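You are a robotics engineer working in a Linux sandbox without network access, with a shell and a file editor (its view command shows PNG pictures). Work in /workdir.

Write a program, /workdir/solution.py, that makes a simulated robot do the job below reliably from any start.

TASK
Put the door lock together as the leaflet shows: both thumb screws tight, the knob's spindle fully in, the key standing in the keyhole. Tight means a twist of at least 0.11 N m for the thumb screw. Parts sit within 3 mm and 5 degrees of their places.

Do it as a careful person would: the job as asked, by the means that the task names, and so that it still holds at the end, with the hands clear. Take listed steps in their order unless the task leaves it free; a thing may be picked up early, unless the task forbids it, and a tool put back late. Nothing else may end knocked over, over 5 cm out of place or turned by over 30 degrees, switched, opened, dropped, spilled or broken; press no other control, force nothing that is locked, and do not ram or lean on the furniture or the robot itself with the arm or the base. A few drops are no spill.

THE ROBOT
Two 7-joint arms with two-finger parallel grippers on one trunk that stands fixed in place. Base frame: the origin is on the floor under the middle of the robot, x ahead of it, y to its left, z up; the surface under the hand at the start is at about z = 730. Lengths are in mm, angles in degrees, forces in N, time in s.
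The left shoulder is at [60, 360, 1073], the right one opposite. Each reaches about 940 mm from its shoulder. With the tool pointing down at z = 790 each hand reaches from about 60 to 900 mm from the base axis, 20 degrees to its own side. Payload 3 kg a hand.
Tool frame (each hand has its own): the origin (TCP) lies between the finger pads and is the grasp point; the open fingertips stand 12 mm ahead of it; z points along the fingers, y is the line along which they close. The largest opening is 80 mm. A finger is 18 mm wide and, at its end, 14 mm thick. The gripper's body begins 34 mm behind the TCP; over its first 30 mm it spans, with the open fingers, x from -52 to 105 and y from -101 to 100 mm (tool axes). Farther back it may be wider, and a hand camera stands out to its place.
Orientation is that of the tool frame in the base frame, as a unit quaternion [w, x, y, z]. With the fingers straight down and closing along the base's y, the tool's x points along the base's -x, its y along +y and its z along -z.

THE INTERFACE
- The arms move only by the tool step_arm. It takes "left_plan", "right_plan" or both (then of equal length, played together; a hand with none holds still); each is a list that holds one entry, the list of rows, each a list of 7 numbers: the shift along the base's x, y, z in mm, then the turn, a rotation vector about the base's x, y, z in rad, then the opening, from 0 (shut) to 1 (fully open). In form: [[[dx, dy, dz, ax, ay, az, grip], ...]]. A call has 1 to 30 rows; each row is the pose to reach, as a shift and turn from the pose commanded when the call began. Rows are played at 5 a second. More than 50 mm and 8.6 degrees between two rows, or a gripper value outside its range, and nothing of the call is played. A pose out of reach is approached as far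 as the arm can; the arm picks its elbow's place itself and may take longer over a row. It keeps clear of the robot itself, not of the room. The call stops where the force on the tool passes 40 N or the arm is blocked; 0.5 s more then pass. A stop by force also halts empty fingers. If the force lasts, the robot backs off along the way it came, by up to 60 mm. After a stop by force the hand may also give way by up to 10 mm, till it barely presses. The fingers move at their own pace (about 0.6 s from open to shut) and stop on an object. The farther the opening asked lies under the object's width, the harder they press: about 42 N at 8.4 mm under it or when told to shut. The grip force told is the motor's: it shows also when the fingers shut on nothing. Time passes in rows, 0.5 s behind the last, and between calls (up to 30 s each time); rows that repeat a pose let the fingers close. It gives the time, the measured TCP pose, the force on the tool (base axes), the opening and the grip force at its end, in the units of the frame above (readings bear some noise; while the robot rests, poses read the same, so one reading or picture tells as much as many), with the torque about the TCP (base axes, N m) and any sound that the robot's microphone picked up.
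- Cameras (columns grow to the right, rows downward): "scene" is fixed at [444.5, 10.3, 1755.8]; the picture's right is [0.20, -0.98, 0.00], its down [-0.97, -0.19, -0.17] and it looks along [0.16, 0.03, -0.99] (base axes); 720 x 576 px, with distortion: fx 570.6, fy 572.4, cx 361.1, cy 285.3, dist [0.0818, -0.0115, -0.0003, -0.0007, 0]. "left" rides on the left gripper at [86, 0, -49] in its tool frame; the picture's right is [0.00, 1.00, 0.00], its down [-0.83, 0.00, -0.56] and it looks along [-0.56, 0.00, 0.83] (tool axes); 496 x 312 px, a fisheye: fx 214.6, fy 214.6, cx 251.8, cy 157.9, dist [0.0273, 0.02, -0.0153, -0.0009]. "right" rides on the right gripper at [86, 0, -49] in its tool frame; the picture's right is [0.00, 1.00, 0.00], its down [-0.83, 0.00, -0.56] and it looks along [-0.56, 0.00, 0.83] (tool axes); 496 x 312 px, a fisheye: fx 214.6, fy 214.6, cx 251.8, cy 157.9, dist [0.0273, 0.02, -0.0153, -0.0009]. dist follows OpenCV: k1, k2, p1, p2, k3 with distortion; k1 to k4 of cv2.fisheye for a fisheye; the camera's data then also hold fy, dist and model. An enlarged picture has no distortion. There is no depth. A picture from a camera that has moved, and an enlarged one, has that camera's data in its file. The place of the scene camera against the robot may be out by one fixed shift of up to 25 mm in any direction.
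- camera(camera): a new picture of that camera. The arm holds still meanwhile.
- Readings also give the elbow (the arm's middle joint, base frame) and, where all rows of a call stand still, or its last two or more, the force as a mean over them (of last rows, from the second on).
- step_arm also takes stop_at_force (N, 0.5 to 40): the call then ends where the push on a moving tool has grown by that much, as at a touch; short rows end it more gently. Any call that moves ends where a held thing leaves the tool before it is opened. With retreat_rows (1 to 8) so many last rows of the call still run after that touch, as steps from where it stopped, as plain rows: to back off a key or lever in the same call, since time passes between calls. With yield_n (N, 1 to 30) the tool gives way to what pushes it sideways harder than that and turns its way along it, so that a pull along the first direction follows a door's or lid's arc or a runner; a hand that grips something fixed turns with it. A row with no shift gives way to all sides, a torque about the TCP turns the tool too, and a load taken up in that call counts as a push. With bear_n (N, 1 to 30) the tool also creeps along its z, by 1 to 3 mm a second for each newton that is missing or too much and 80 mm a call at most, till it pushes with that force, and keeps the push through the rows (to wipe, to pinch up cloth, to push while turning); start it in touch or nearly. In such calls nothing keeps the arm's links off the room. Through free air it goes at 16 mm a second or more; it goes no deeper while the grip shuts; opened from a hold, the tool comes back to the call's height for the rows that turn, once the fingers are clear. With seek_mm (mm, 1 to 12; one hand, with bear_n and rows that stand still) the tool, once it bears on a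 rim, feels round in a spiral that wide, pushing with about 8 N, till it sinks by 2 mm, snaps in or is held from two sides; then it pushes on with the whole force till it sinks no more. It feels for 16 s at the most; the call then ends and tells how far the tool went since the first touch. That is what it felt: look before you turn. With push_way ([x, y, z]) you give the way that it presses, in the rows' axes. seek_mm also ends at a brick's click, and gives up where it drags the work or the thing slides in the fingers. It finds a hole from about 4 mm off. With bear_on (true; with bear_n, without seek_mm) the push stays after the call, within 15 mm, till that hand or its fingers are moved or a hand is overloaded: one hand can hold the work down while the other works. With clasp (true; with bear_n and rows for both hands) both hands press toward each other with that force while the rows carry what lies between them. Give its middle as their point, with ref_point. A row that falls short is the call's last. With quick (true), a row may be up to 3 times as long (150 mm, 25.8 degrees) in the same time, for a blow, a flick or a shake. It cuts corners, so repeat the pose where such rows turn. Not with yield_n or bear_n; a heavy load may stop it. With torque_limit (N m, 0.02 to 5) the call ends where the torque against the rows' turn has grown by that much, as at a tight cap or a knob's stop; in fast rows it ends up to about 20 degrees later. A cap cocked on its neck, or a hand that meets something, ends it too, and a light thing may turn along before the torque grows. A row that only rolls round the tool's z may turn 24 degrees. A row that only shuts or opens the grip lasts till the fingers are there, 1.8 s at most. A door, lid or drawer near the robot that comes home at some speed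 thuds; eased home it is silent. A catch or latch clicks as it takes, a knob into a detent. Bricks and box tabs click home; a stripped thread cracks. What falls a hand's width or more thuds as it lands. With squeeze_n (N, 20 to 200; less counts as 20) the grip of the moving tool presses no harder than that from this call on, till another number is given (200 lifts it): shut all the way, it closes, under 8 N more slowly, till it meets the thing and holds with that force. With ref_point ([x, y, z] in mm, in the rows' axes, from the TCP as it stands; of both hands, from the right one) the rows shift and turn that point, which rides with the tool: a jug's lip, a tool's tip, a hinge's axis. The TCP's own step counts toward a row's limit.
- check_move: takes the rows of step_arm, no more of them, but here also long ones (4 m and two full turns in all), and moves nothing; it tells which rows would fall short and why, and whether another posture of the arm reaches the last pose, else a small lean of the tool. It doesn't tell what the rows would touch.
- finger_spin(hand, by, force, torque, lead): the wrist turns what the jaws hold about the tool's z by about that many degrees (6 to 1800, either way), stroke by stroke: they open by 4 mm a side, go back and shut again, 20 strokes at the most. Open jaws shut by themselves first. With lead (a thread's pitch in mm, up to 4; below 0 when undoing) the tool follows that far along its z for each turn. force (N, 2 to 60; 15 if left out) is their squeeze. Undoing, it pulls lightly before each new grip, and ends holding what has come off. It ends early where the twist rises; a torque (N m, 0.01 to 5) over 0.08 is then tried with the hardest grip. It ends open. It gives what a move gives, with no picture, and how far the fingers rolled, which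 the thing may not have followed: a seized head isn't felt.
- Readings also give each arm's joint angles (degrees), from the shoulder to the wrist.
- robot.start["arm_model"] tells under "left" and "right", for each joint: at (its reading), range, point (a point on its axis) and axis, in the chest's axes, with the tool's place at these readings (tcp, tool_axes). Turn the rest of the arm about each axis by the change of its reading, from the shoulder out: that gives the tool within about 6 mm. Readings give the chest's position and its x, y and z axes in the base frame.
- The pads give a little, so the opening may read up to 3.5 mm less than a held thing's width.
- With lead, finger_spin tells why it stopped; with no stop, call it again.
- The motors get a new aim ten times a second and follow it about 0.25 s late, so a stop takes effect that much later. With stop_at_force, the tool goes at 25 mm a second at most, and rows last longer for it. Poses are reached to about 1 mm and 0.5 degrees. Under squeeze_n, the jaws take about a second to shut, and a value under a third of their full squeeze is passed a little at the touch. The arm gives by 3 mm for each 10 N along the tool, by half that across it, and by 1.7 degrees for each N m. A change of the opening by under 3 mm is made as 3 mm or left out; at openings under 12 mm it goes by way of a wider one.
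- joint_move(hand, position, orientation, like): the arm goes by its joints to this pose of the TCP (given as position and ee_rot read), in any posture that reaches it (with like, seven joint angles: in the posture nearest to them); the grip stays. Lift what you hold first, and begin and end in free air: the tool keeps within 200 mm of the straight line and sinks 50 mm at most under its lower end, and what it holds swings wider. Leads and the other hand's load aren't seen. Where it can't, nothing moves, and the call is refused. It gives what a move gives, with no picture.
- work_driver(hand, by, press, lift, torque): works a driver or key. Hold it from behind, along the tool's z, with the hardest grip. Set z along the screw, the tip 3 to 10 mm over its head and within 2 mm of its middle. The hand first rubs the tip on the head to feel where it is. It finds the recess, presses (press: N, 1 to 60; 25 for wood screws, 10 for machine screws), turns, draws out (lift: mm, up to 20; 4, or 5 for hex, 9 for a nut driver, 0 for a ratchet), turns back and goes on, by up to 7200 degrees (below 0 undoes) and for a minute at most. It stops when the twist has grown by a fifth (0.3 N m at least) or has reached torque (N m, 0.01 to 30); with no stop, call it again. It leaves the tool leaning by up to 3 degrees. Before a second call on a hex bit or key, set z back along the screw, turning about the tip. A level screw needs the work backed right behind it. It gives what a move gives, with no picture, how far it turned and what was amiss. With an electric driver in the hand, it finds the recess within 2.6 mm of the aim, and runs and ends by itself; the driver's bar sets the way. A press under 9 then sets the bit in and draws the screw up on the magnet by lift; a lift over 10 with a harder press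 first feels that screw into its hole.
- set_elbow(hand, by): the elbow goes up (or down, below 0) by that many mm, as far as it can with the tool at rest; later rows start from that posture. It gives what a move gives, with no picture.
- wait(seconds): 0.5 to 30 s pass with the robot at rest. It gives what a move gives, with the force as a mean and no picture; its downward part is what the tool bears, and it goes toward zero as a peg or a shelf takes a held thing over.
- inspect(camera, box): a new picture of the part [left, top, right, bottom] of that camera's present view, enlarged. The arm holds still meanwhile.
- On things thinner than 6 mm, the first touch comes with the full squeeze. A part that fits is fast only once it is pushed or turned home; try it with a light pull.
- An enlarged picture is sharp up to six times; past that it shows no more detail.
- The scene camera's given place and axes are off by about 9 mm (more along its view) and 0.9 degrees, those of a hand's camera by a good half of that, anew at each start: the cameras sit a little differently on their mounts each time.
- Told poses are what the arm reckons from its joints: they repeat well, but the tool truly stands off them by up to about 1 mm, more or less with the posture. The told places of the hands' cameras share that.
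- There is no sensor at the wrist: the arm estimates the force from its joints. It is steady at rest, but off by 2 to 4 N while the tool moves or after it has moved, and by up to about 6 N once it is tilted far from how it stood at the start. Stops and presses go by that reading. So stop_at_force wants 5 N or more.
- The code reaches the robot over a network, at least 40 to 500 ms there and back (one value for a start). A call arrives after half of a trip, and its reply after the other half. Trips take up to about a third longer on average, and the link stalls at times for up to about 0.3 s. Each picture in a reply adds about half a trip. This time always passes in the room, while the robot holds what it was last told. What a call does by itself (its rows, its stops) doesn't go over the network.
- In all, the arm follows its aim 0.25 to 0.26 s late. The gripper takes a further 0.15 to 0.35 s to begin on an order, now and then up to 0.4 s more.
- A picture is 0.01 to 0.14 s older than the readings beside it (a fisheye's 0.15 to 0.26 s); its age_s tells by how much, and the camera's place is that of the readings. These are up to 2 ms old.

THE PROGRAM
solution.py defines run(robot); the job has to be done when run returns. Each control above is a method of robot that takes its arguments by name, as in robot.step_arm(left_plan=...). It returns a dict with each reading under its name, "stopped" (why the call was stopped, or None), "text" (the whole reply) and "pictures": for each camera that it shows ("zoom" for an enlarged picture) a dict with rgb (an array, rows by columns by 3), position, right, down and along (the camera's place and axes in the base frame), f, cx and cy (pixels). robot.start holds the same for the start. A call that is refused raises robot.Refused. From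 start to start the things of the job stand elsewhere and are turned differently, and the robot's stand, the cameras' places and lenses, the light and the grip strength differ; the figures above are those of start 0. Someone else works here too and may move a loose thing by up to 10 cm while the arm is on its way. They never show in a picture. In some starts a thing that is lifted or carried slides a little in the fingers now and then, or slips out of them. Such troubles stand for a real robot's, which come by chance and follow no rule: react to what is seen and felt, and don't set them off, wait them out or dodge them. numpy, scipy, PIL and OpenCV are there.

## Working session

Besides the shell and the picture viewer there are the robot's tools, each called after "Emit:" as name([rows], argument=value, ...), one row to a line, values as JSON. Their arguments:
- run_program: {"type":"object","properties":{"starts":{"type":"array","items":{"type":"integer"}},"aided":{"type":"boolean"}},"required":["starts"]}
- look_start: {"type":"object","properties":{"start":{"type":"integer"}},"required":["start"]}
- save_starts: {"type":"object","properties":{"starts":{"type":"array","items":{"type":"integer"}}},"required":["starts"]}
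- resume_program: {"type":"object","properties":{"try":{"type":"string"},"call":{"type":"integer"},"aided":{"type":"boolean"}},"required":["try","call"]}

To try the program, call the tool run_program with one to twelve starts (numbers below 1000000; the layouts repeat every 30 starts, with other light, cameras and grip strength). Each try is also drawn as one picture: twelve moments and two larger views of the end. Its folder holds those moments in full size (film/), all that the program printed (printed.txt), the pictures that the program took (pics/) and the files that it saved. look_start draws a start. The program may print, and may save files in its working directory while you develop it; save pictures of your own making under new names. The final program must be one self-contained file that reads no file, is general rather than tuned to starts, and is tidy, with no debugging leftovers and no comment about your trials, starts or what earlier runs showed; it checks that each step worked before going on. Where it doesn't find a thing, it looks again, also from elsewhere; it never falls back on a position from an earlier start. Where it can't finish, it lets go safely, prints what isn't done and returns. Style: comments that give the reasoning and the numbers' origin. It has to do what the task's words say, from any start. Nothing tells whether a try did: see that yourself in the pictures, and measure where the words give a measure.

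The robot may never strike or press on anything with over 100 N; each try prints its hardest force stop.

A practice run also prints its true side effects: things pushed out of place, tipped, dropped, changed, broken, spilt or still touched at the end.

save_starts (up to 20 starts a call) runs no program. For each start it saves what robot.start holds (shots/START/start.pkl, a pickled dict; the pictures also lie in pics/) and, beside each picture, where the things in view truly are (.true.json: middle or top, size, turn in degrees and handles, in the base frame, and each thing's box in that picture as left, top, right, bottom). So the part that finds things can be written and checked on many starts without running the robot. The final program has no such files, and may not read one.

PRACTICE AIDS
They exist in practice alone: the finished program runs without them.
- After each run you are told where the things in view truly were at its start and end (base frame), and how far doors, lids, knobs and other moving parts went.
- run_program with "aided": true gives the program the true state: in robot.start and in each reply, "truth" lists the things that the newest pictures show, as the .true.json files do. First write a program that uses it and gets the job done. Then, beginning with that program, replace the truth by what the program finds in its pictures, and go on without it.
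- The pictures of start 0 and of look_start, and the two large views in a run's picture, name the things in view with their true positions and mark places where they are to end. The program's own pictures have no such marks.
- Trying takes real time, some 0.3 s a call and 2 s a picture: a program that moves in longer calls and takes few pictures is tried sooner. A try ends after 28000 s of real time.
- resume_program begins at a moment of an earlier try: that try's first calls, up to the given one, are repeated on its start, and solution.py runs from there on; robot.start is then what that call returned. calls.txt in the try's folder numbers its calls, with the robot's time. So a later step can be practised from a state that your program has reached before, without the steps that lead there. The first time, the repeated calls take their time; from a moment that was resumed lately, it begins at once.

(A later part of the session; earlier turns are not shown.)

```bash
cd /workdir && ls dev && wc -l dev/p*.py
```

```text
all.sh
base.py
cal
devcal.py
dv.py
e1.py
e2.py
e3.py
e4.py
e5.py
e5b.py
e6.py
e7.py
e8.py
fing0.pkl
fitf.py
fitm.py
he0.pkl
hooks.py
lib.py
mk.sh
montage.py
old_view.py
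orbit0.pkl
p1_geom.py
p2_view.py
p3_models.py
p4_arm.py
p5_plan.py
p6_find.py
p7_job.py
st.pkl
survey0.pkl
t1.py
t2.py
t3.py
t4.py
truth0.pkl
  220 dev/p1_geom.py
  304 dev/p2_view.py
   80 dev/p3_models.py
  171 dev/p4_arm.py
  286 dev/p5_plan.py
   56 dev/p6_find.py
  163 dev/p7_job.py
 1280 total
```

```bash
cd /workdir && cat dev/p1_geom.py dev/p2_view.py
```

```text
import copy
import itertools
import math

import cv2
import numpy as np
from scipy.ndimage import distance_transform_edt
from scipy.optimize import least_squares
from scipy.spatial.distance import cdist
from scipy.spatial.transform import Rotation

# ----------------------------------------------------------------------------
# Rigid poses: 4 x 4 matrices, lengths in mm, angles in degrees.
# ----------------------------------------------------------------------------


def pose(x=0.0, y=0.0, z=0.0, yaw=0.0, pitch=0.0, roll=0.0):
    T = np.eye(4)
    T[:3, :3] = Rotation.from_euler("ZYX", [yaw, pitch, roll], degrees=True).as_matrix()
    T[:3, 3] = x, y, z
    return T


def nudge(v):
    """The pose of a shift v[:3] and a rotation vector v[3:]."""
    T = np.eye(4)
    T[:3, :3] = cv2.Rodrigues(np.radians(np.asarray(v[3:], float)))[0]
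    T[:3, 3] = v[:3]
    return T


def twist(T):
    """The inverse of nudge."""
    return np.r_[T[:3, 3], Rotation.from_matrix(T[:3, :3]).as_rotvec(degrees=True)]


def inv(T):
    out = np.eye(4)
    out[:3, :3] = T[:3, :3].T
    out[:3, 3] = -T[:3, :3].T @ T[:3, 3]
    return out


def apply(T, points):
    return np.asarray(points, float) @ T[:3, :3].T + T[:3, 3]


def norm(v):
    return float(np.linalg.norm(v))


def wrap(angle, period=360.0):
    return (angle + period / 2) % period - period / 2


def yaw_of(T):
    return math.degrees(math.atan2(T[1, 0] - T[0, 1], T[0, 0] + T[1, 1]))


def gap(A, B, points):
    """How far the points of a thing move at most between poses A and B."""
    return float(np.linalg.norm(apply(A, points) - apply(B, points), axis=1).max())


def tilt_of(T):
    return math.degrees(math.acos(min(1.0, max(-1.0, T[2, 2]))))


# ----------------------------------------------------------------------------
# Solids with flat faces. A solid is a list of faces, a face a list of loops.
# ----------------------------------------------------------------------------


def circle(r, x=0.0, y=0.0, n=20):
    a = np.arange(n) * 2 * np.pi / n
    return np.c_[x + r * np.cos(a), y + r * np.sin(a)]


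def rect(x0, x1, y0, y1):
    return np.array([[x0, y0], [x1, y0], [x1, y1], [x0, y1]], float)


def loft(levels, holes=()):
    """The solid through (outline, z) levels from below; holes are given the same way."""
    faces, bottom, top = [], [], []
    for k, stack in enumerate([levels, *holes]):
        rings = [np.c_[np.asarray(line, float), np.full(len(line), z)] for line, z in stack]
        counterclockwise = cv2.contourArea(np.float32(rings[0][:, :2]), True) > 0
        if counterclockwise != (k == 0):
            rings = [ring[::-1] for ring in rings]
        for a, b in zip(rings, rings[1:]):
            faces += [[np.array([a[i - 1], a[i], b[i], b[i - 1]])] for i in range(len(a))]
        bottom.append(rings[0][::-1])
        top.append(rings[-1])
    return faces + [bottom, top]


def prism(outline, z0, z1, *holes):
    return loft([(outline, z0), (outline, z1)], [[(h, z0), (h, z1)] for h in holes])


def box(x0, x1, y0, y1, z0, z1):
    return prism(rect(x0, x1, y0, y1), z0, z1)


def lathe(profile, x=0.0, y=0.0, bore=0.0, n=20):
    """The solid of revolution of (radius, z) points, with a bore of that radius."""
    hole = [[(circle(bore, x, y, n), profile[i][1]) for i in (0, -1)]] if bore else []
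    return loft([(circle(r, x, y, n), z) for r, z in profile], hole)


def rod(a, b, r):
    run = np.subtract(b, a)
    T = pose(*a, yaw=math.degrees(math.atan2(run[1], run[0])), pitch=90)
    return placed(T, lathe([(r, 0), (r, norm(run))], n=12))


def placed(T, solid):
    return [[apply(T, loop) for loop in face] for face in solid]


class Shape:
    """Solids joined into one thing, sorted by their look: brass, grey (iron, steel, paper) or wood."""

    def __init__(self, brass=(), grey=(), wood=()):
        self.faces, sides, owner, normals, edges, pairs = [], [], [], [], [], []
        for look, solid in [(k, solid) for k, group in enumerate((brass, grey, wood)) for solid in group]:
            unpaired = {}
            for face in solid:
                number = len(normals)
                self.faces.append((face, look))
                area = np.cross(face[0], np.roll(face[0], -1, 0)).sum(0)
                normals.append(area / (norm(area) + 1e-12))
                for loop in face:
                    for a, b in zip(loop, np.roll(loop, -1, 0)):
                        sides.append((a, b))
                        owner.append(number)
                        other = unpaired.pop((b.tobytes(), a.tobytes()), None)
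                        if other is None:
                            unpaired[a.tobytes(), b.tobytes()] = number
                        else:
                            edges.append((a, b))
                            pairs.append((other, number))
        self.sides, self.owner = np.array(sides), np.array(owner)
        self.normals, self.edges, self.pairs = np.array(normals), np.array(edges), np.array(pairs)
        first = np.unique(self.owner, return_index=True)[1]
        self.offsets = (self.sides[first, 0] * self.normals).sum(1)
        # Facets of round faces meet at 30 degrees or less and draw no line.
        self.sharp = (self.normals[self.pairs[:, 0]] * self.normals[self.pairs[:, 1]]).sum(1) < 0.82
        self.points = np.unique(self.sides[:, 0].round(2), axis=0)
        self.middle = (self.points.min(0) + self.points.max(0)) / 2
        self.radius = float(np.linalg.norm(self.points - self.middle, axis=1).max())

    def relief(self, T, cell, border=8):
        """This shape at T from above: the first cell's number, and each cell's height and look (-1: none)."""
        ends = apply(T, self.points)[:, :2]
        first = np.floor((ends.min(0) - border) / cell).astype(int)
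        size = np.ceil((ends.max(0) + border) / cell).astype(int) - first + 1
        heights, looks = np.full(size[::-1], -1e3, np.float32), np.full(size[::-1], -1, np.int8)
        for (face, look), normal in zip(self.faces, self.normals @ T[:3, :3].T):
            if normal[2] > 0.02:
                loops = [apply(T, loop) for loop in face]
                cells = [loop[:, :2] / cell - first for loop in loops]
                low, high = np.floor(cells[0].min(0)).astype(int), np.ceil(cells[0].max(0)).astype(int) + 1
                mask = np.zeros((high - low)[::-1], np.uint8)
                cv2.fillPoly(mask, [np.int32(np.rint((c - low) * 16)) for c in cells], 1, shift=4)
                x, y = ((np.arange(low[k], high[k]) + first[k]) * cell for k in (0, 1))
                z = (normal @ loops[0][0] - normal[0] * x - normal[1] * y[:, None]) / normal[2]
                z = np.clip(z, loops[0][:, 2].min(), loops[0][:, 2].max())
                window = np.s_[low[1]:high[1], low[0]:high[0]]
                above = (mask > 0) & (z > heights[window])
                heights[window][above], looks[window][above] = z[above], look
        return first, heights, looks

    def facing(self, eye):
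        return self.normals @ eye > self.offsets

    def hides(self, eye, points):
        """Which of the points lie behind this shape, seen from eye (all in its own frame)."""
        hidden = np.zeros(len(points), bool)
        keep = self.facing(eye)[self.owner]
        if not len(points) or not keep.any():
            return hidden
        faces, first = np.unique(self.owner[keep], return_index=True)
        rays = points - eye
        # Crossing counts in a picture plane that is square to the line of sight.
        along = (self.middle - eye) / norm(self.middle - eye)
        right = np.cross(along, [0.36, 0.48, 0.8])
        axes = np.array([right, np.cross(along, right), along]).T
        ends, seen = (self.sides[keep] - eye) @ axes, rays @ axes
        ends = np.float32(ends[..., :2] / np.maximum(ends[..., 2:], 1.0))
        near = np.flatnonzero(seen[:, 2] > 1.0)
        uv = np.float32(seen[near, :2] / seen[near, 2:])
        inside = ((uv > ends.min((0, 1))) & (uv < ends.max((0, 1)))).all(1)
        near, uv = near[inside], uv[inside]
        if not len(near):
            return hidden
        (u0, v0), (u1, v1), u, v = ends[:, 0].T, ends[:, 1].T, uv[:, :1], uv[:, 1:]
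        crosses = ((v0 > v) != (v1 > v)) & (((u1 - u0) * (v - v0) > (u - u0) * (v1 - v0)) == (v1 > v0))
        covered = np.logical_xor.reduceat(crosses, first, axis=1)
        behind = points[near] @ self.normals[faces].T < self.offsets[faces] - 0.15
        hidden[near] = (covered & behind).any(1)
        return hidden

    def outline(self, eye, step):
        """Edge numbers and places along them, every step mm on the lines that eye would see."""
        front = self.facing(eye)[self.pairs]
        drawn = np.flatnonzero((front[:, 0] != front[:, 1]) | (self.sharp & front.any(1)))
        run = self.edges[drawn, 1] - self.edges[drawn, 0]
        sight = self.edges[drawn].mean(1) - eye
        length = np.linalg.norm(np.cross(run, sight), axis=1) / np.linalg.norm(sight, axis=1)
        total = np.cumsum(length)
        marks = np.arange(step / 2, total[-1], step)
        k = np.searchsorted(total, marks)
        return drawn[k], np.clip(1 - (total[k] - marks) / length[k], 0.02, 0.98)

    def at(self, edge, t):
        """Points and directions for what outline gave."""
        run = self.edges[edge, 1] - self.edges[edge, 0]
        return self.edges[edge, 0] + run * t[:, None], run / np.linalg.norm(run, axis=1, keepdims=True)
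# ----------------------------------------------------------------------------
# Seeing. The parts are shiny and mirror the table, so their colour says
# little; they are found and measured by laying their edges on the pictures'.
# ----------------------------------------------------------------------------

# The hand camera in the tool frame, from the robot's data sheet.
MOUNT = np.eye(4)
MOUNT[:3, :3] = Rotation.from_matrix([[0, -0.8268, -0.5625], [1, 0, 0], [0, -0.5625, 0.8268]]).as_matrix()
MOUNT[:3, 3] = 86, 0, -48.7
BINS = 8  # edge directions that are told apart when searching


def edge_maps(tone, level):
    """Per edge direction, how much each pixel looks like such an edge (0 to 1); level is a half-sure slope."""
    gx, gy = (cv2.Sobel(tone, cv2.CV_32F, *order, scale=1 / 8) for order in ((1, 0), (0, 1)))
    add = np.ones((1, 3), np.float32)
    xx, yy, xy = (cv2.transform(product, add) for product in (gx * gx, gy * gy, gx * gy))
    angles = np.arange(BINS) * 2 * np.pi / BINS
    scale = 1 / (xx + yy + level ** 2)
    c, s = (xx - yy) * scale, 2 * xy * scale
    return np.array([np.maximum(math.cos(a) * c + math.sin(a) * s, 0) for a in angles])


def tolerant(maps, radius):
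    """Edge maps that forgive a miss by radius pixels, but still like a hit best."""
    disc = cv2.getStructuringElement(cv2.MORPH_ELLIPSE, (2 * radius + 1,) * 2)
    return np.array([cv2.blur(cv2.dilate(m, disc), (radius | 1,) * 2) for m in maps])


def hues(tone):
    """Red over blue and red over green, which do not change with the brightness."""
    logs = np.log(np.maximum(np.exp(tone) - 17, 1))
    return logs[..., :1] - logs[..., :0:-1]


def direction_bin(normal):
    return np.rint(np.arctan2(normal[..., 1], normal[..., 0]) * BINS / np.pi).astype(int) % BINS


class View:
    """An enlarged (pinhole) picture of a hand camera."""

    def __init__(self, picture, arm):
        self.rgb, self.f, self.arm = picture["rgb"], picture["f"], arm
        self.centre = np.array([picture["cx"], picture["cy"]], float)
        self.told = np.eye(4)
        axes = np.array([picture["right"], picture["down"], picture["along"]], float).T
        self.told[:3, :3] = Rotation.from_matrix(axes).as_matrix()
        self.told[:3, 3] = picture["position"]
        self.tool = self.told @ inv(MOUNT)
        self.blockers = []  # (shape, pose) of the fingers and of what they held
        # Logarithms make an edge on black iron count like one on bright brass.
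        self.tone = cv2.GaussianBlur(np.log(np.float32(self.rgb) + 25), (0, 0), 0.7)
        self.maps = {}

    @property
    def camera(self):
        return self.told @ self.arm.mounting

    def pixels(self, points):
        """Where points of the camera's frame show."""
        return self.f * points[..., :2] / np.maximum(points[..., 2:], 1.0) + self.centre

    def shows(self, uv, margin=4):
        return ((uv > margin) & (uv < np.array(self.rgb.shape[1::-1]) - 1 - margin)).all(-1)

    def lines(self, T, points, directions):
        """Camera coordinates, pixels and picture normals of edge points of a thing at T."""
        seen = inv(self.camera) @ T
        local = apply(seen, points)
        uv = self.pixels(local)
        run = self.pixels(local + 0.1 * directions @ seen[:3, :3].T) - uv
        run /= np.linalg.norm(run, axis=1, keepdims=True) + 1e-9
        return local, uv, np.c_[-run[:, 1], run[:, 0]]

    def samples(self, shape, T, others=(), spacing=4.0):
        """Points and directions, some pixels apart, on those edges of shape at T that show here."""
        camera = self.camera
        middle = apply(inv(camera) @ T, shape.middle)
        step = spacing * max(middle[2], 40.0) / self.f
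        points, directions = shape.at(*shape.outline((inv(T) @ camera)[:3, 3], step))
        world = apply(T, points)
        local = apply(inv(camera), world)
        keep = np.flatnonzero(self.shows(self.pixels(local)) & (local[:, 2] > 10))
        for other, where in [(shape, T), *others, *self.blockers]:
            if other is not shape or where is T:
                back = inv(where)
                keep = keep[~other.hides(apply(back, camera[:3, 3]), apply(back, world[keep]))]
        return points[keep], directions[keep]

    def nearest_edges(self, uv, normal, reach):
        """The picture's edge next to each sample: its offset in pixels, and how sure it is."""
        offsets = np.arange(-reach - 2, reach + 3, dtype=np.float32)
        run = np.c_[normal[:, 1], -normal[:, 0]]
        profile = 0
        for side in (-1.5, 0, 1.5):
            grid = np.float32((uv + side * run)[:, None] + offsets[None, :, None] * normal[:, None])
            profile = profile + cv2.remap(self.tone, grid, None, cv2.INTER_LINEAR,
                                          borderMode=cv2.BORDER_REPLICATE) / 3
        slope = np.linalg.norm(profile[:, 2:] - profile[:, :-2], axis=2) / 2
        left, mid, right = slope[:, :-2], slope[:, 1:-1], slope[:, 2:]
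        offsets = offsets[2:-2] + 0.5 * (left - right) / np.minimum(left - 2 * mid + right, -1e-6)
        # Grain and wood figure stay under about 0.03 per pixel; real edges saturate the weight.
        sure = np.where((mid >= left) & (mid > right), mid ** 2 / (mid ** 2 + 0.04 ** 2), 0)
        best = np.argmax(sure * np.sqrt(mid) / (1 + (offsets / (0.5 * reach)) ** 2), axis=1)
        rows = np.arange(len(uv))
        return np.clip(offsets[rows, best], -reach, reach), sure[rows, best]

    def response(self, radius):
        """Tolerant edge maps at half size; radius is in pixels of the full picture."""
        radius = int(np.clip(round(radius / 2), 1, 8))
        if not self.maps:
            self.maps[0] = edge_maps(self.tone, 0.06)[:, :496, :496].reshape(BINS, 248, 2, 248, 2).max((2, 4))
        if radius not in self.maps:
            self.maps[radius] = np.uint8(255 * tolerant(self.maps[0], radius))
        return self.maps[radius]


class Fit:
    """A measured pose. support is the share of the expected edges that the pictures show."""

    def __init__(self, T, support, information, count):
        self.T, self.support, self.information, self.count = T, float(support), information, count


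def refine(shape, T, views, spread, frame, start=np.zeros(6), others=(), reaches=(1.6, 1.0, 0.6, 0.45)):
    """Least squares on the edges. The pose is T moved by a twist in frame, whose standard
    deviations beforehand are spread; each round looks for edges within its reach (mm)."""
    local, v = inv(frame) @ T, np.array(start, float)
    prior = np.diag(1 / np.square(spread))
    samples = [view.samples(shape, frame @ nudge(v) @ local, others) for view in views]
    used = [(view, s) for view, s in zip(views, samples) if len(s[0]) >= 12]
    count = sum(len(s[0]) for _, s in used)
    information, support = np.zeros((6, 6)), 0.0
    for reach in reaches:
        T = frame @ nudge(v) @ local
        information, pull, support = np.zeros((6, 6)), np.zeros(6), 0.0
        for view, (points, directions) in used:
            seen, uv, normal = view.lines(T, points, directions)
            pixel = seen[:, 2] / view.f  # mm per pixel
            span = int(np.clip(round(reach / pixel.mean()), 2, 24))
            offset, sure = view.nearest_edges(uv, normal, span)
            across = np.c_[normal, -(normal * seen[:, :2]).sum(1) / seen[:, 2]]
            across = across @ (inv(view.camera) @ frame)[:3, :3]
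            J = np.c_[across, np.radians(np.cross(apply(inv(frame) @ T, points) - v[:3], across))]
            # However many samples a picture gives, the shapes are good to about 0.05 mm only.
            variance = (0.05 ** 2 + (0.1 * pixel.mean()) ** 2) * max(len(points), 100)
            weight = sure / (1 + (offset / max(0.7, 0.3 * span)) ** 2) ** 2 / variance
            information += J.T @ (J * weight[:, None])
            pull += J.T @ (weight * offset * pixel)
            support += (sure * np.exp(-(offset / np.maximum(0.4 / pixel, 1.0)) ** 2)).sum() / count
        v += np.linalg.solve(information + prior, pull - prior @ v)
    return Fit(frame @ nudge(v) @ local, support, information, count)


def likely_twists(shape, T, views, spread, frame, others, count):
    """The twists within two spreads that lay the edges best, by a random search that narrows down."""
    local = inv(frame) @ T
    tables = []
    for view in views:
        points, directions = view.samples(shape, T, others, 6.0)
        if len(points) >= 8:
            pick = np.unique(np.linspace(0, len(points) - 1, max(60, 240 // len(views))).astype(int))
            seen, _, normal = view.lines(T, points[pick], directions[pick])
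            tables.append((view, np.float32(apply(local, points[pick])), direction_bin(normal), seen[:, 2].mean()))
    if not tables:
        return [np.zeros(6)]
    rng = np.random.default_rng(1)
    twists = np.r_[np.zeros((1, 6)), rng.uniform(-2, 2, (1500, 6)) * spread]
    arm = np.r_[np.ones(3), np.full(3, np.radians(np.linalg.norm(apply(local, shape.points), axis=1).max()))]
    slack = max(0.3 * (spread * arm).max(), 0.6)
    for scatter in (0.35, 0.2, 0.1, 0):
        turns = Rotation.from_rotvec(twists[:, 3:], degrees=True).as_matrix()
        score = 0
        for view, points, bins, depth in tables:
            seen = inv(view.camera) @ frame
            moved = np.float32(seen[:3, :3] @ turns) @ points.T + np.float32(apply(seen, twists[:, :3]))[..., None]
            uv = moved[:, :2] * np.float32(view.f / 2) / np.maximum(moved[:, 2:], 1) + np.float32(view.centre / 2)[:, None]
            uv = np.clip(uv, 0, 247).astype(np.int32)
            score = score + view.response(slack * view.f / depth)[bins, uv[:, 1], uv[:, 0]].sum(1, dtype=float)
        twists = twists[np.argsort(-score * (1 - 0.004 * np.square(twists / spread).sum(1)))[:40]]
        if scatter:
            twists = np.r_[twists, np.repeat(twists, 14, 0) + rng.normal(0, scatter, (560, 6)) * spread]
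            slack = max(0.6 * slack, 0.5)
    chosen = []
    for v in twists:
        if all(np.abs((v - other) * arm).max() > 1.5 for other in chosen):
            chosen.append(v)
    return chosen[:count]


def measure(shape, T, views, spread, others=(), frame=None, tries=2):
    """The pose near T that the views support best. spread tells how far off T may be
    (mm along and degrees about the axes of frame: level, through the thing's middle, if left out)."""
    frame = pose(*apply(T, shape.middle)) if frame is None else frame
    spread = np.array(spread, float)
    starts = likely_twists(shape, T, views, spread, frame, others, tries)
    return max((refine(shape, T, views, spread, frame, v, others) for v in starts), key=lambda fit: fit.support)


class Chart:
    """Views from above, laid over each other at any height, to search an area for a shape."""

    CELL = 2  # mm
    PAD = 128  # cells around the area, so that a shape may stick out of it

    def __init__(self, views, table, area):
        self.views, self.table, self.levels = views, table, {}
        self.origin = np.array([area[0], area[2]], float)
        self.size = np.array([area[1] - area[0], area[3] - area[2]], int) // self.CELL
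        self.allowed = np.ones(self.size[::-1], bool)

    def rectified(self, view, height):
        """(first cell, tone at 1 mm a pixel, mask) of the level plane at that height."""
        camera = view.camera
        corners = (np.array([[0, 0], [495, 0], [0, 495], [495, 495]]) - view.centre) / view.f
        rays = np.c_[corners, np.ones(4)] @ camera[:3, :3].T
        ground = camera[:2, 3] + rays[:, :2] * (camera[2, 3] - self.table - height) / np.maximum(-rays[:, 2:], 0.1)
        first, last = (np.clip((ends - self.origin) // self.CELL, 0, self.size).astype(int)
                       for ends in (ground.min(0), ground.max(0)))
        if (last - first).min() < 4:
            return None
        seen = inv(camera) @ pose(*(self.origin + first * self.CELL), self.table + height)
        H = np.array([[view.f, 0, view.centre[0]], [0, view.f, view.centre[1]], [0, 0, 1]]) @ seen[:3, [0, 1, 3]]
        size, flags = tuple((last - first) * self.CELL), cv2.INTER_LINEAR | cv2.WARP_INVERSE_MAP
        mask = np.pad(np.ones((488, 488), np.float32), 4)
        for shape, where in view.blockers:
            outline = view.pixels(apply(inv(camera) @ where, shape.points))
            cv2.fillConvexPoly(mask, cv2.convexHull(np.int32(np.clip(outline, -5000, 5000))), 0)
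        mask = cv2.warpPerspective(cv2.erode(mask, np.ones((5, 5))), H, size, flags=flags)
        return first, cv2.warpPerspective(view.tone, H, size, flags=flags, borderMode=cv2.BORDER_REPLICATE), mask

    def level(self, height, slack=1):
        """Maps of that height, averaged over the views so that only what lies there agrees:
        edges by direction, then how much each cell looks like brass, like grey and like wood."""
        if (height, slack) not in self.levels:
            total = np.zeros((BINS + 3, *self.size[::-1]), np.float32)
            seen = np.zeros(self.size[::-1], np.float32)
            for view in self.views:
                found = self.rectified(view, height)
                if found:
                    (i, j), tone, mask = found
                    # Against the table's wood, brass is richer in red over blue and grey things are poorer.
                    warm, red = np.moveaxis(hues(tone) - view.arm.wood, -1, 0)
                    brass, grey = np.clip(warm / 0.15 - 0.4, 0, 1), np.clip(-warm / 0.2 - 0.6, 0, 1)
                    looks = np.array([brass, grey, (1 - brass - grey) * (red < 0.12)])
                    maps = np.r_[tolerant(edge_maps(tone, 0.1), slack), looks][:, ::self.CELL, ::self.CELL]
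                    mask = mask[::self.CELL, ::self.CELL]
                    total[:, j:j + mask.shape[0], i:i + mask.shape[1]] += maps * mask
                    seen[j:j + mask.shape[0], i:i + mask.shape[1]] += mask
            total /= np.maximum(seen, 0.5)
            # A place with edges of every direction speaks less for any one of them.
            total[:BINS] = np.maximum(total[:BINS] - 0.3 * np.roll(total[:BINS], BINS // 2, 0), 0)
            self.levels[height, slack] = np.pad(np.int16(127 * total), ((0, 0), *[(self.PAD, self.PAD)] * 2))
        return self.levels[height, slack]

    @staticmethod
    def template(shape, lying):
        """Points, and for each its edge's direction or its look, of shape as seen from above:
        on its edges, on its faces, and just outside it (where its look should end)."""
        def some(rows, count):
            rows = rows[rows[:, 2] < 90]
            return rows[np.linspace(0, len(rows) - 1, count).astype(int)]

        eye = apply(inv(lying), [0.3, 0.2, 3000])
        points, directions = shape.at(*shape.outline(eye, 1.0))
        edges = np.c_[apply(lying, points), directions @ lying[:3, :3].T][~shape.hides(eye, points)]
        first, heights, looks = shape.relief(lying, 1.0)
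        distance, nearest = distance_transform_edt(looks < 0, return_indices=True)
        y, x = np.indices(looks.shape)
        cells = np.stack([x + first[0], y + first[1], heights[tuple(nearest)], looks[tuple(nearest)]], -1)
        order = np.random.default_rng(1).permutation
        faces = np.vstack([order(cells[looks == k])[:200] for k in np.unique(looks[looks >= 0])])
        return some(edges, 72), some(faces, 36), some(order(cells[(distance > 3.5) & (distance < 7)]), 36)

    def candidates(self, shape, rest, count, slack=1, turns=(0, 360)):
        """(score, pose) of the places where shape, lying as rest says, matches best."""
        lying = pose(*-apply(rest, shape.middle)[:2]) @ rest
        edges, faces, around = self.template(shape, lying)
        wooden = faces[0, 3] == 2  # wood on wood: there is no change of look around it
        points = np.r_[edges[:, :3], faces[:, :3], around[:0 if wooden else None, :3]]
        levels = [self.level(2 + 4 * int(z // 4), slack) for z in np.maximum(points[:, 2], 0)]
        looks = BINS + np.r_[faces[:, 3], around[:, 3]].astype(int)
        w, h = self.size
        best, yaws = np.zeros((h, w), np.int16), np.zeros((h, w), np.float32)
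        step = math.degrees((1.5 + slack) / np.linalg.norm(points[:, :2], axis=1).max())
        for yaw in np.arange(*turns, min(step, 10)):
            cells = np.rint(apply(pose(yaw=yaw), points)[:, :2] / self.CELL).astype(int) + self.PAD
            kinds = np.r_[direction_bin(apply(pose(yaw=yaw + 90), edges[:, 3:])), looks]
            total = np.zeros((h, w), np.int16)
            for n, (maps, k, (i, j)) in enumerate(zip(levels, kinds, cells)):
                (np.add if n < len(edges) + len(faces) else np.subtract)(total, maps[k, j:j + h, i:i + w], out=total)
            yaws[total > best] = yaw
            np.maximum(best, total, out=best)
        best *= self.allowed
        found = []
        for _ in range(count):
            j, i = np.unravel_index(best.argmax(), best.shape)
            x, y = self.origin + self.CELL * np.array([i, j])
            found.append((best[j, i] / 127 / (len(edges) + len(faces)), pose(x, y, self.table, yaws[j, i]) @ lying))
            cv2.circle(best, (int(i), int(j)), 4 + int(shape.radius / 12), 0, -1)
        return found
```

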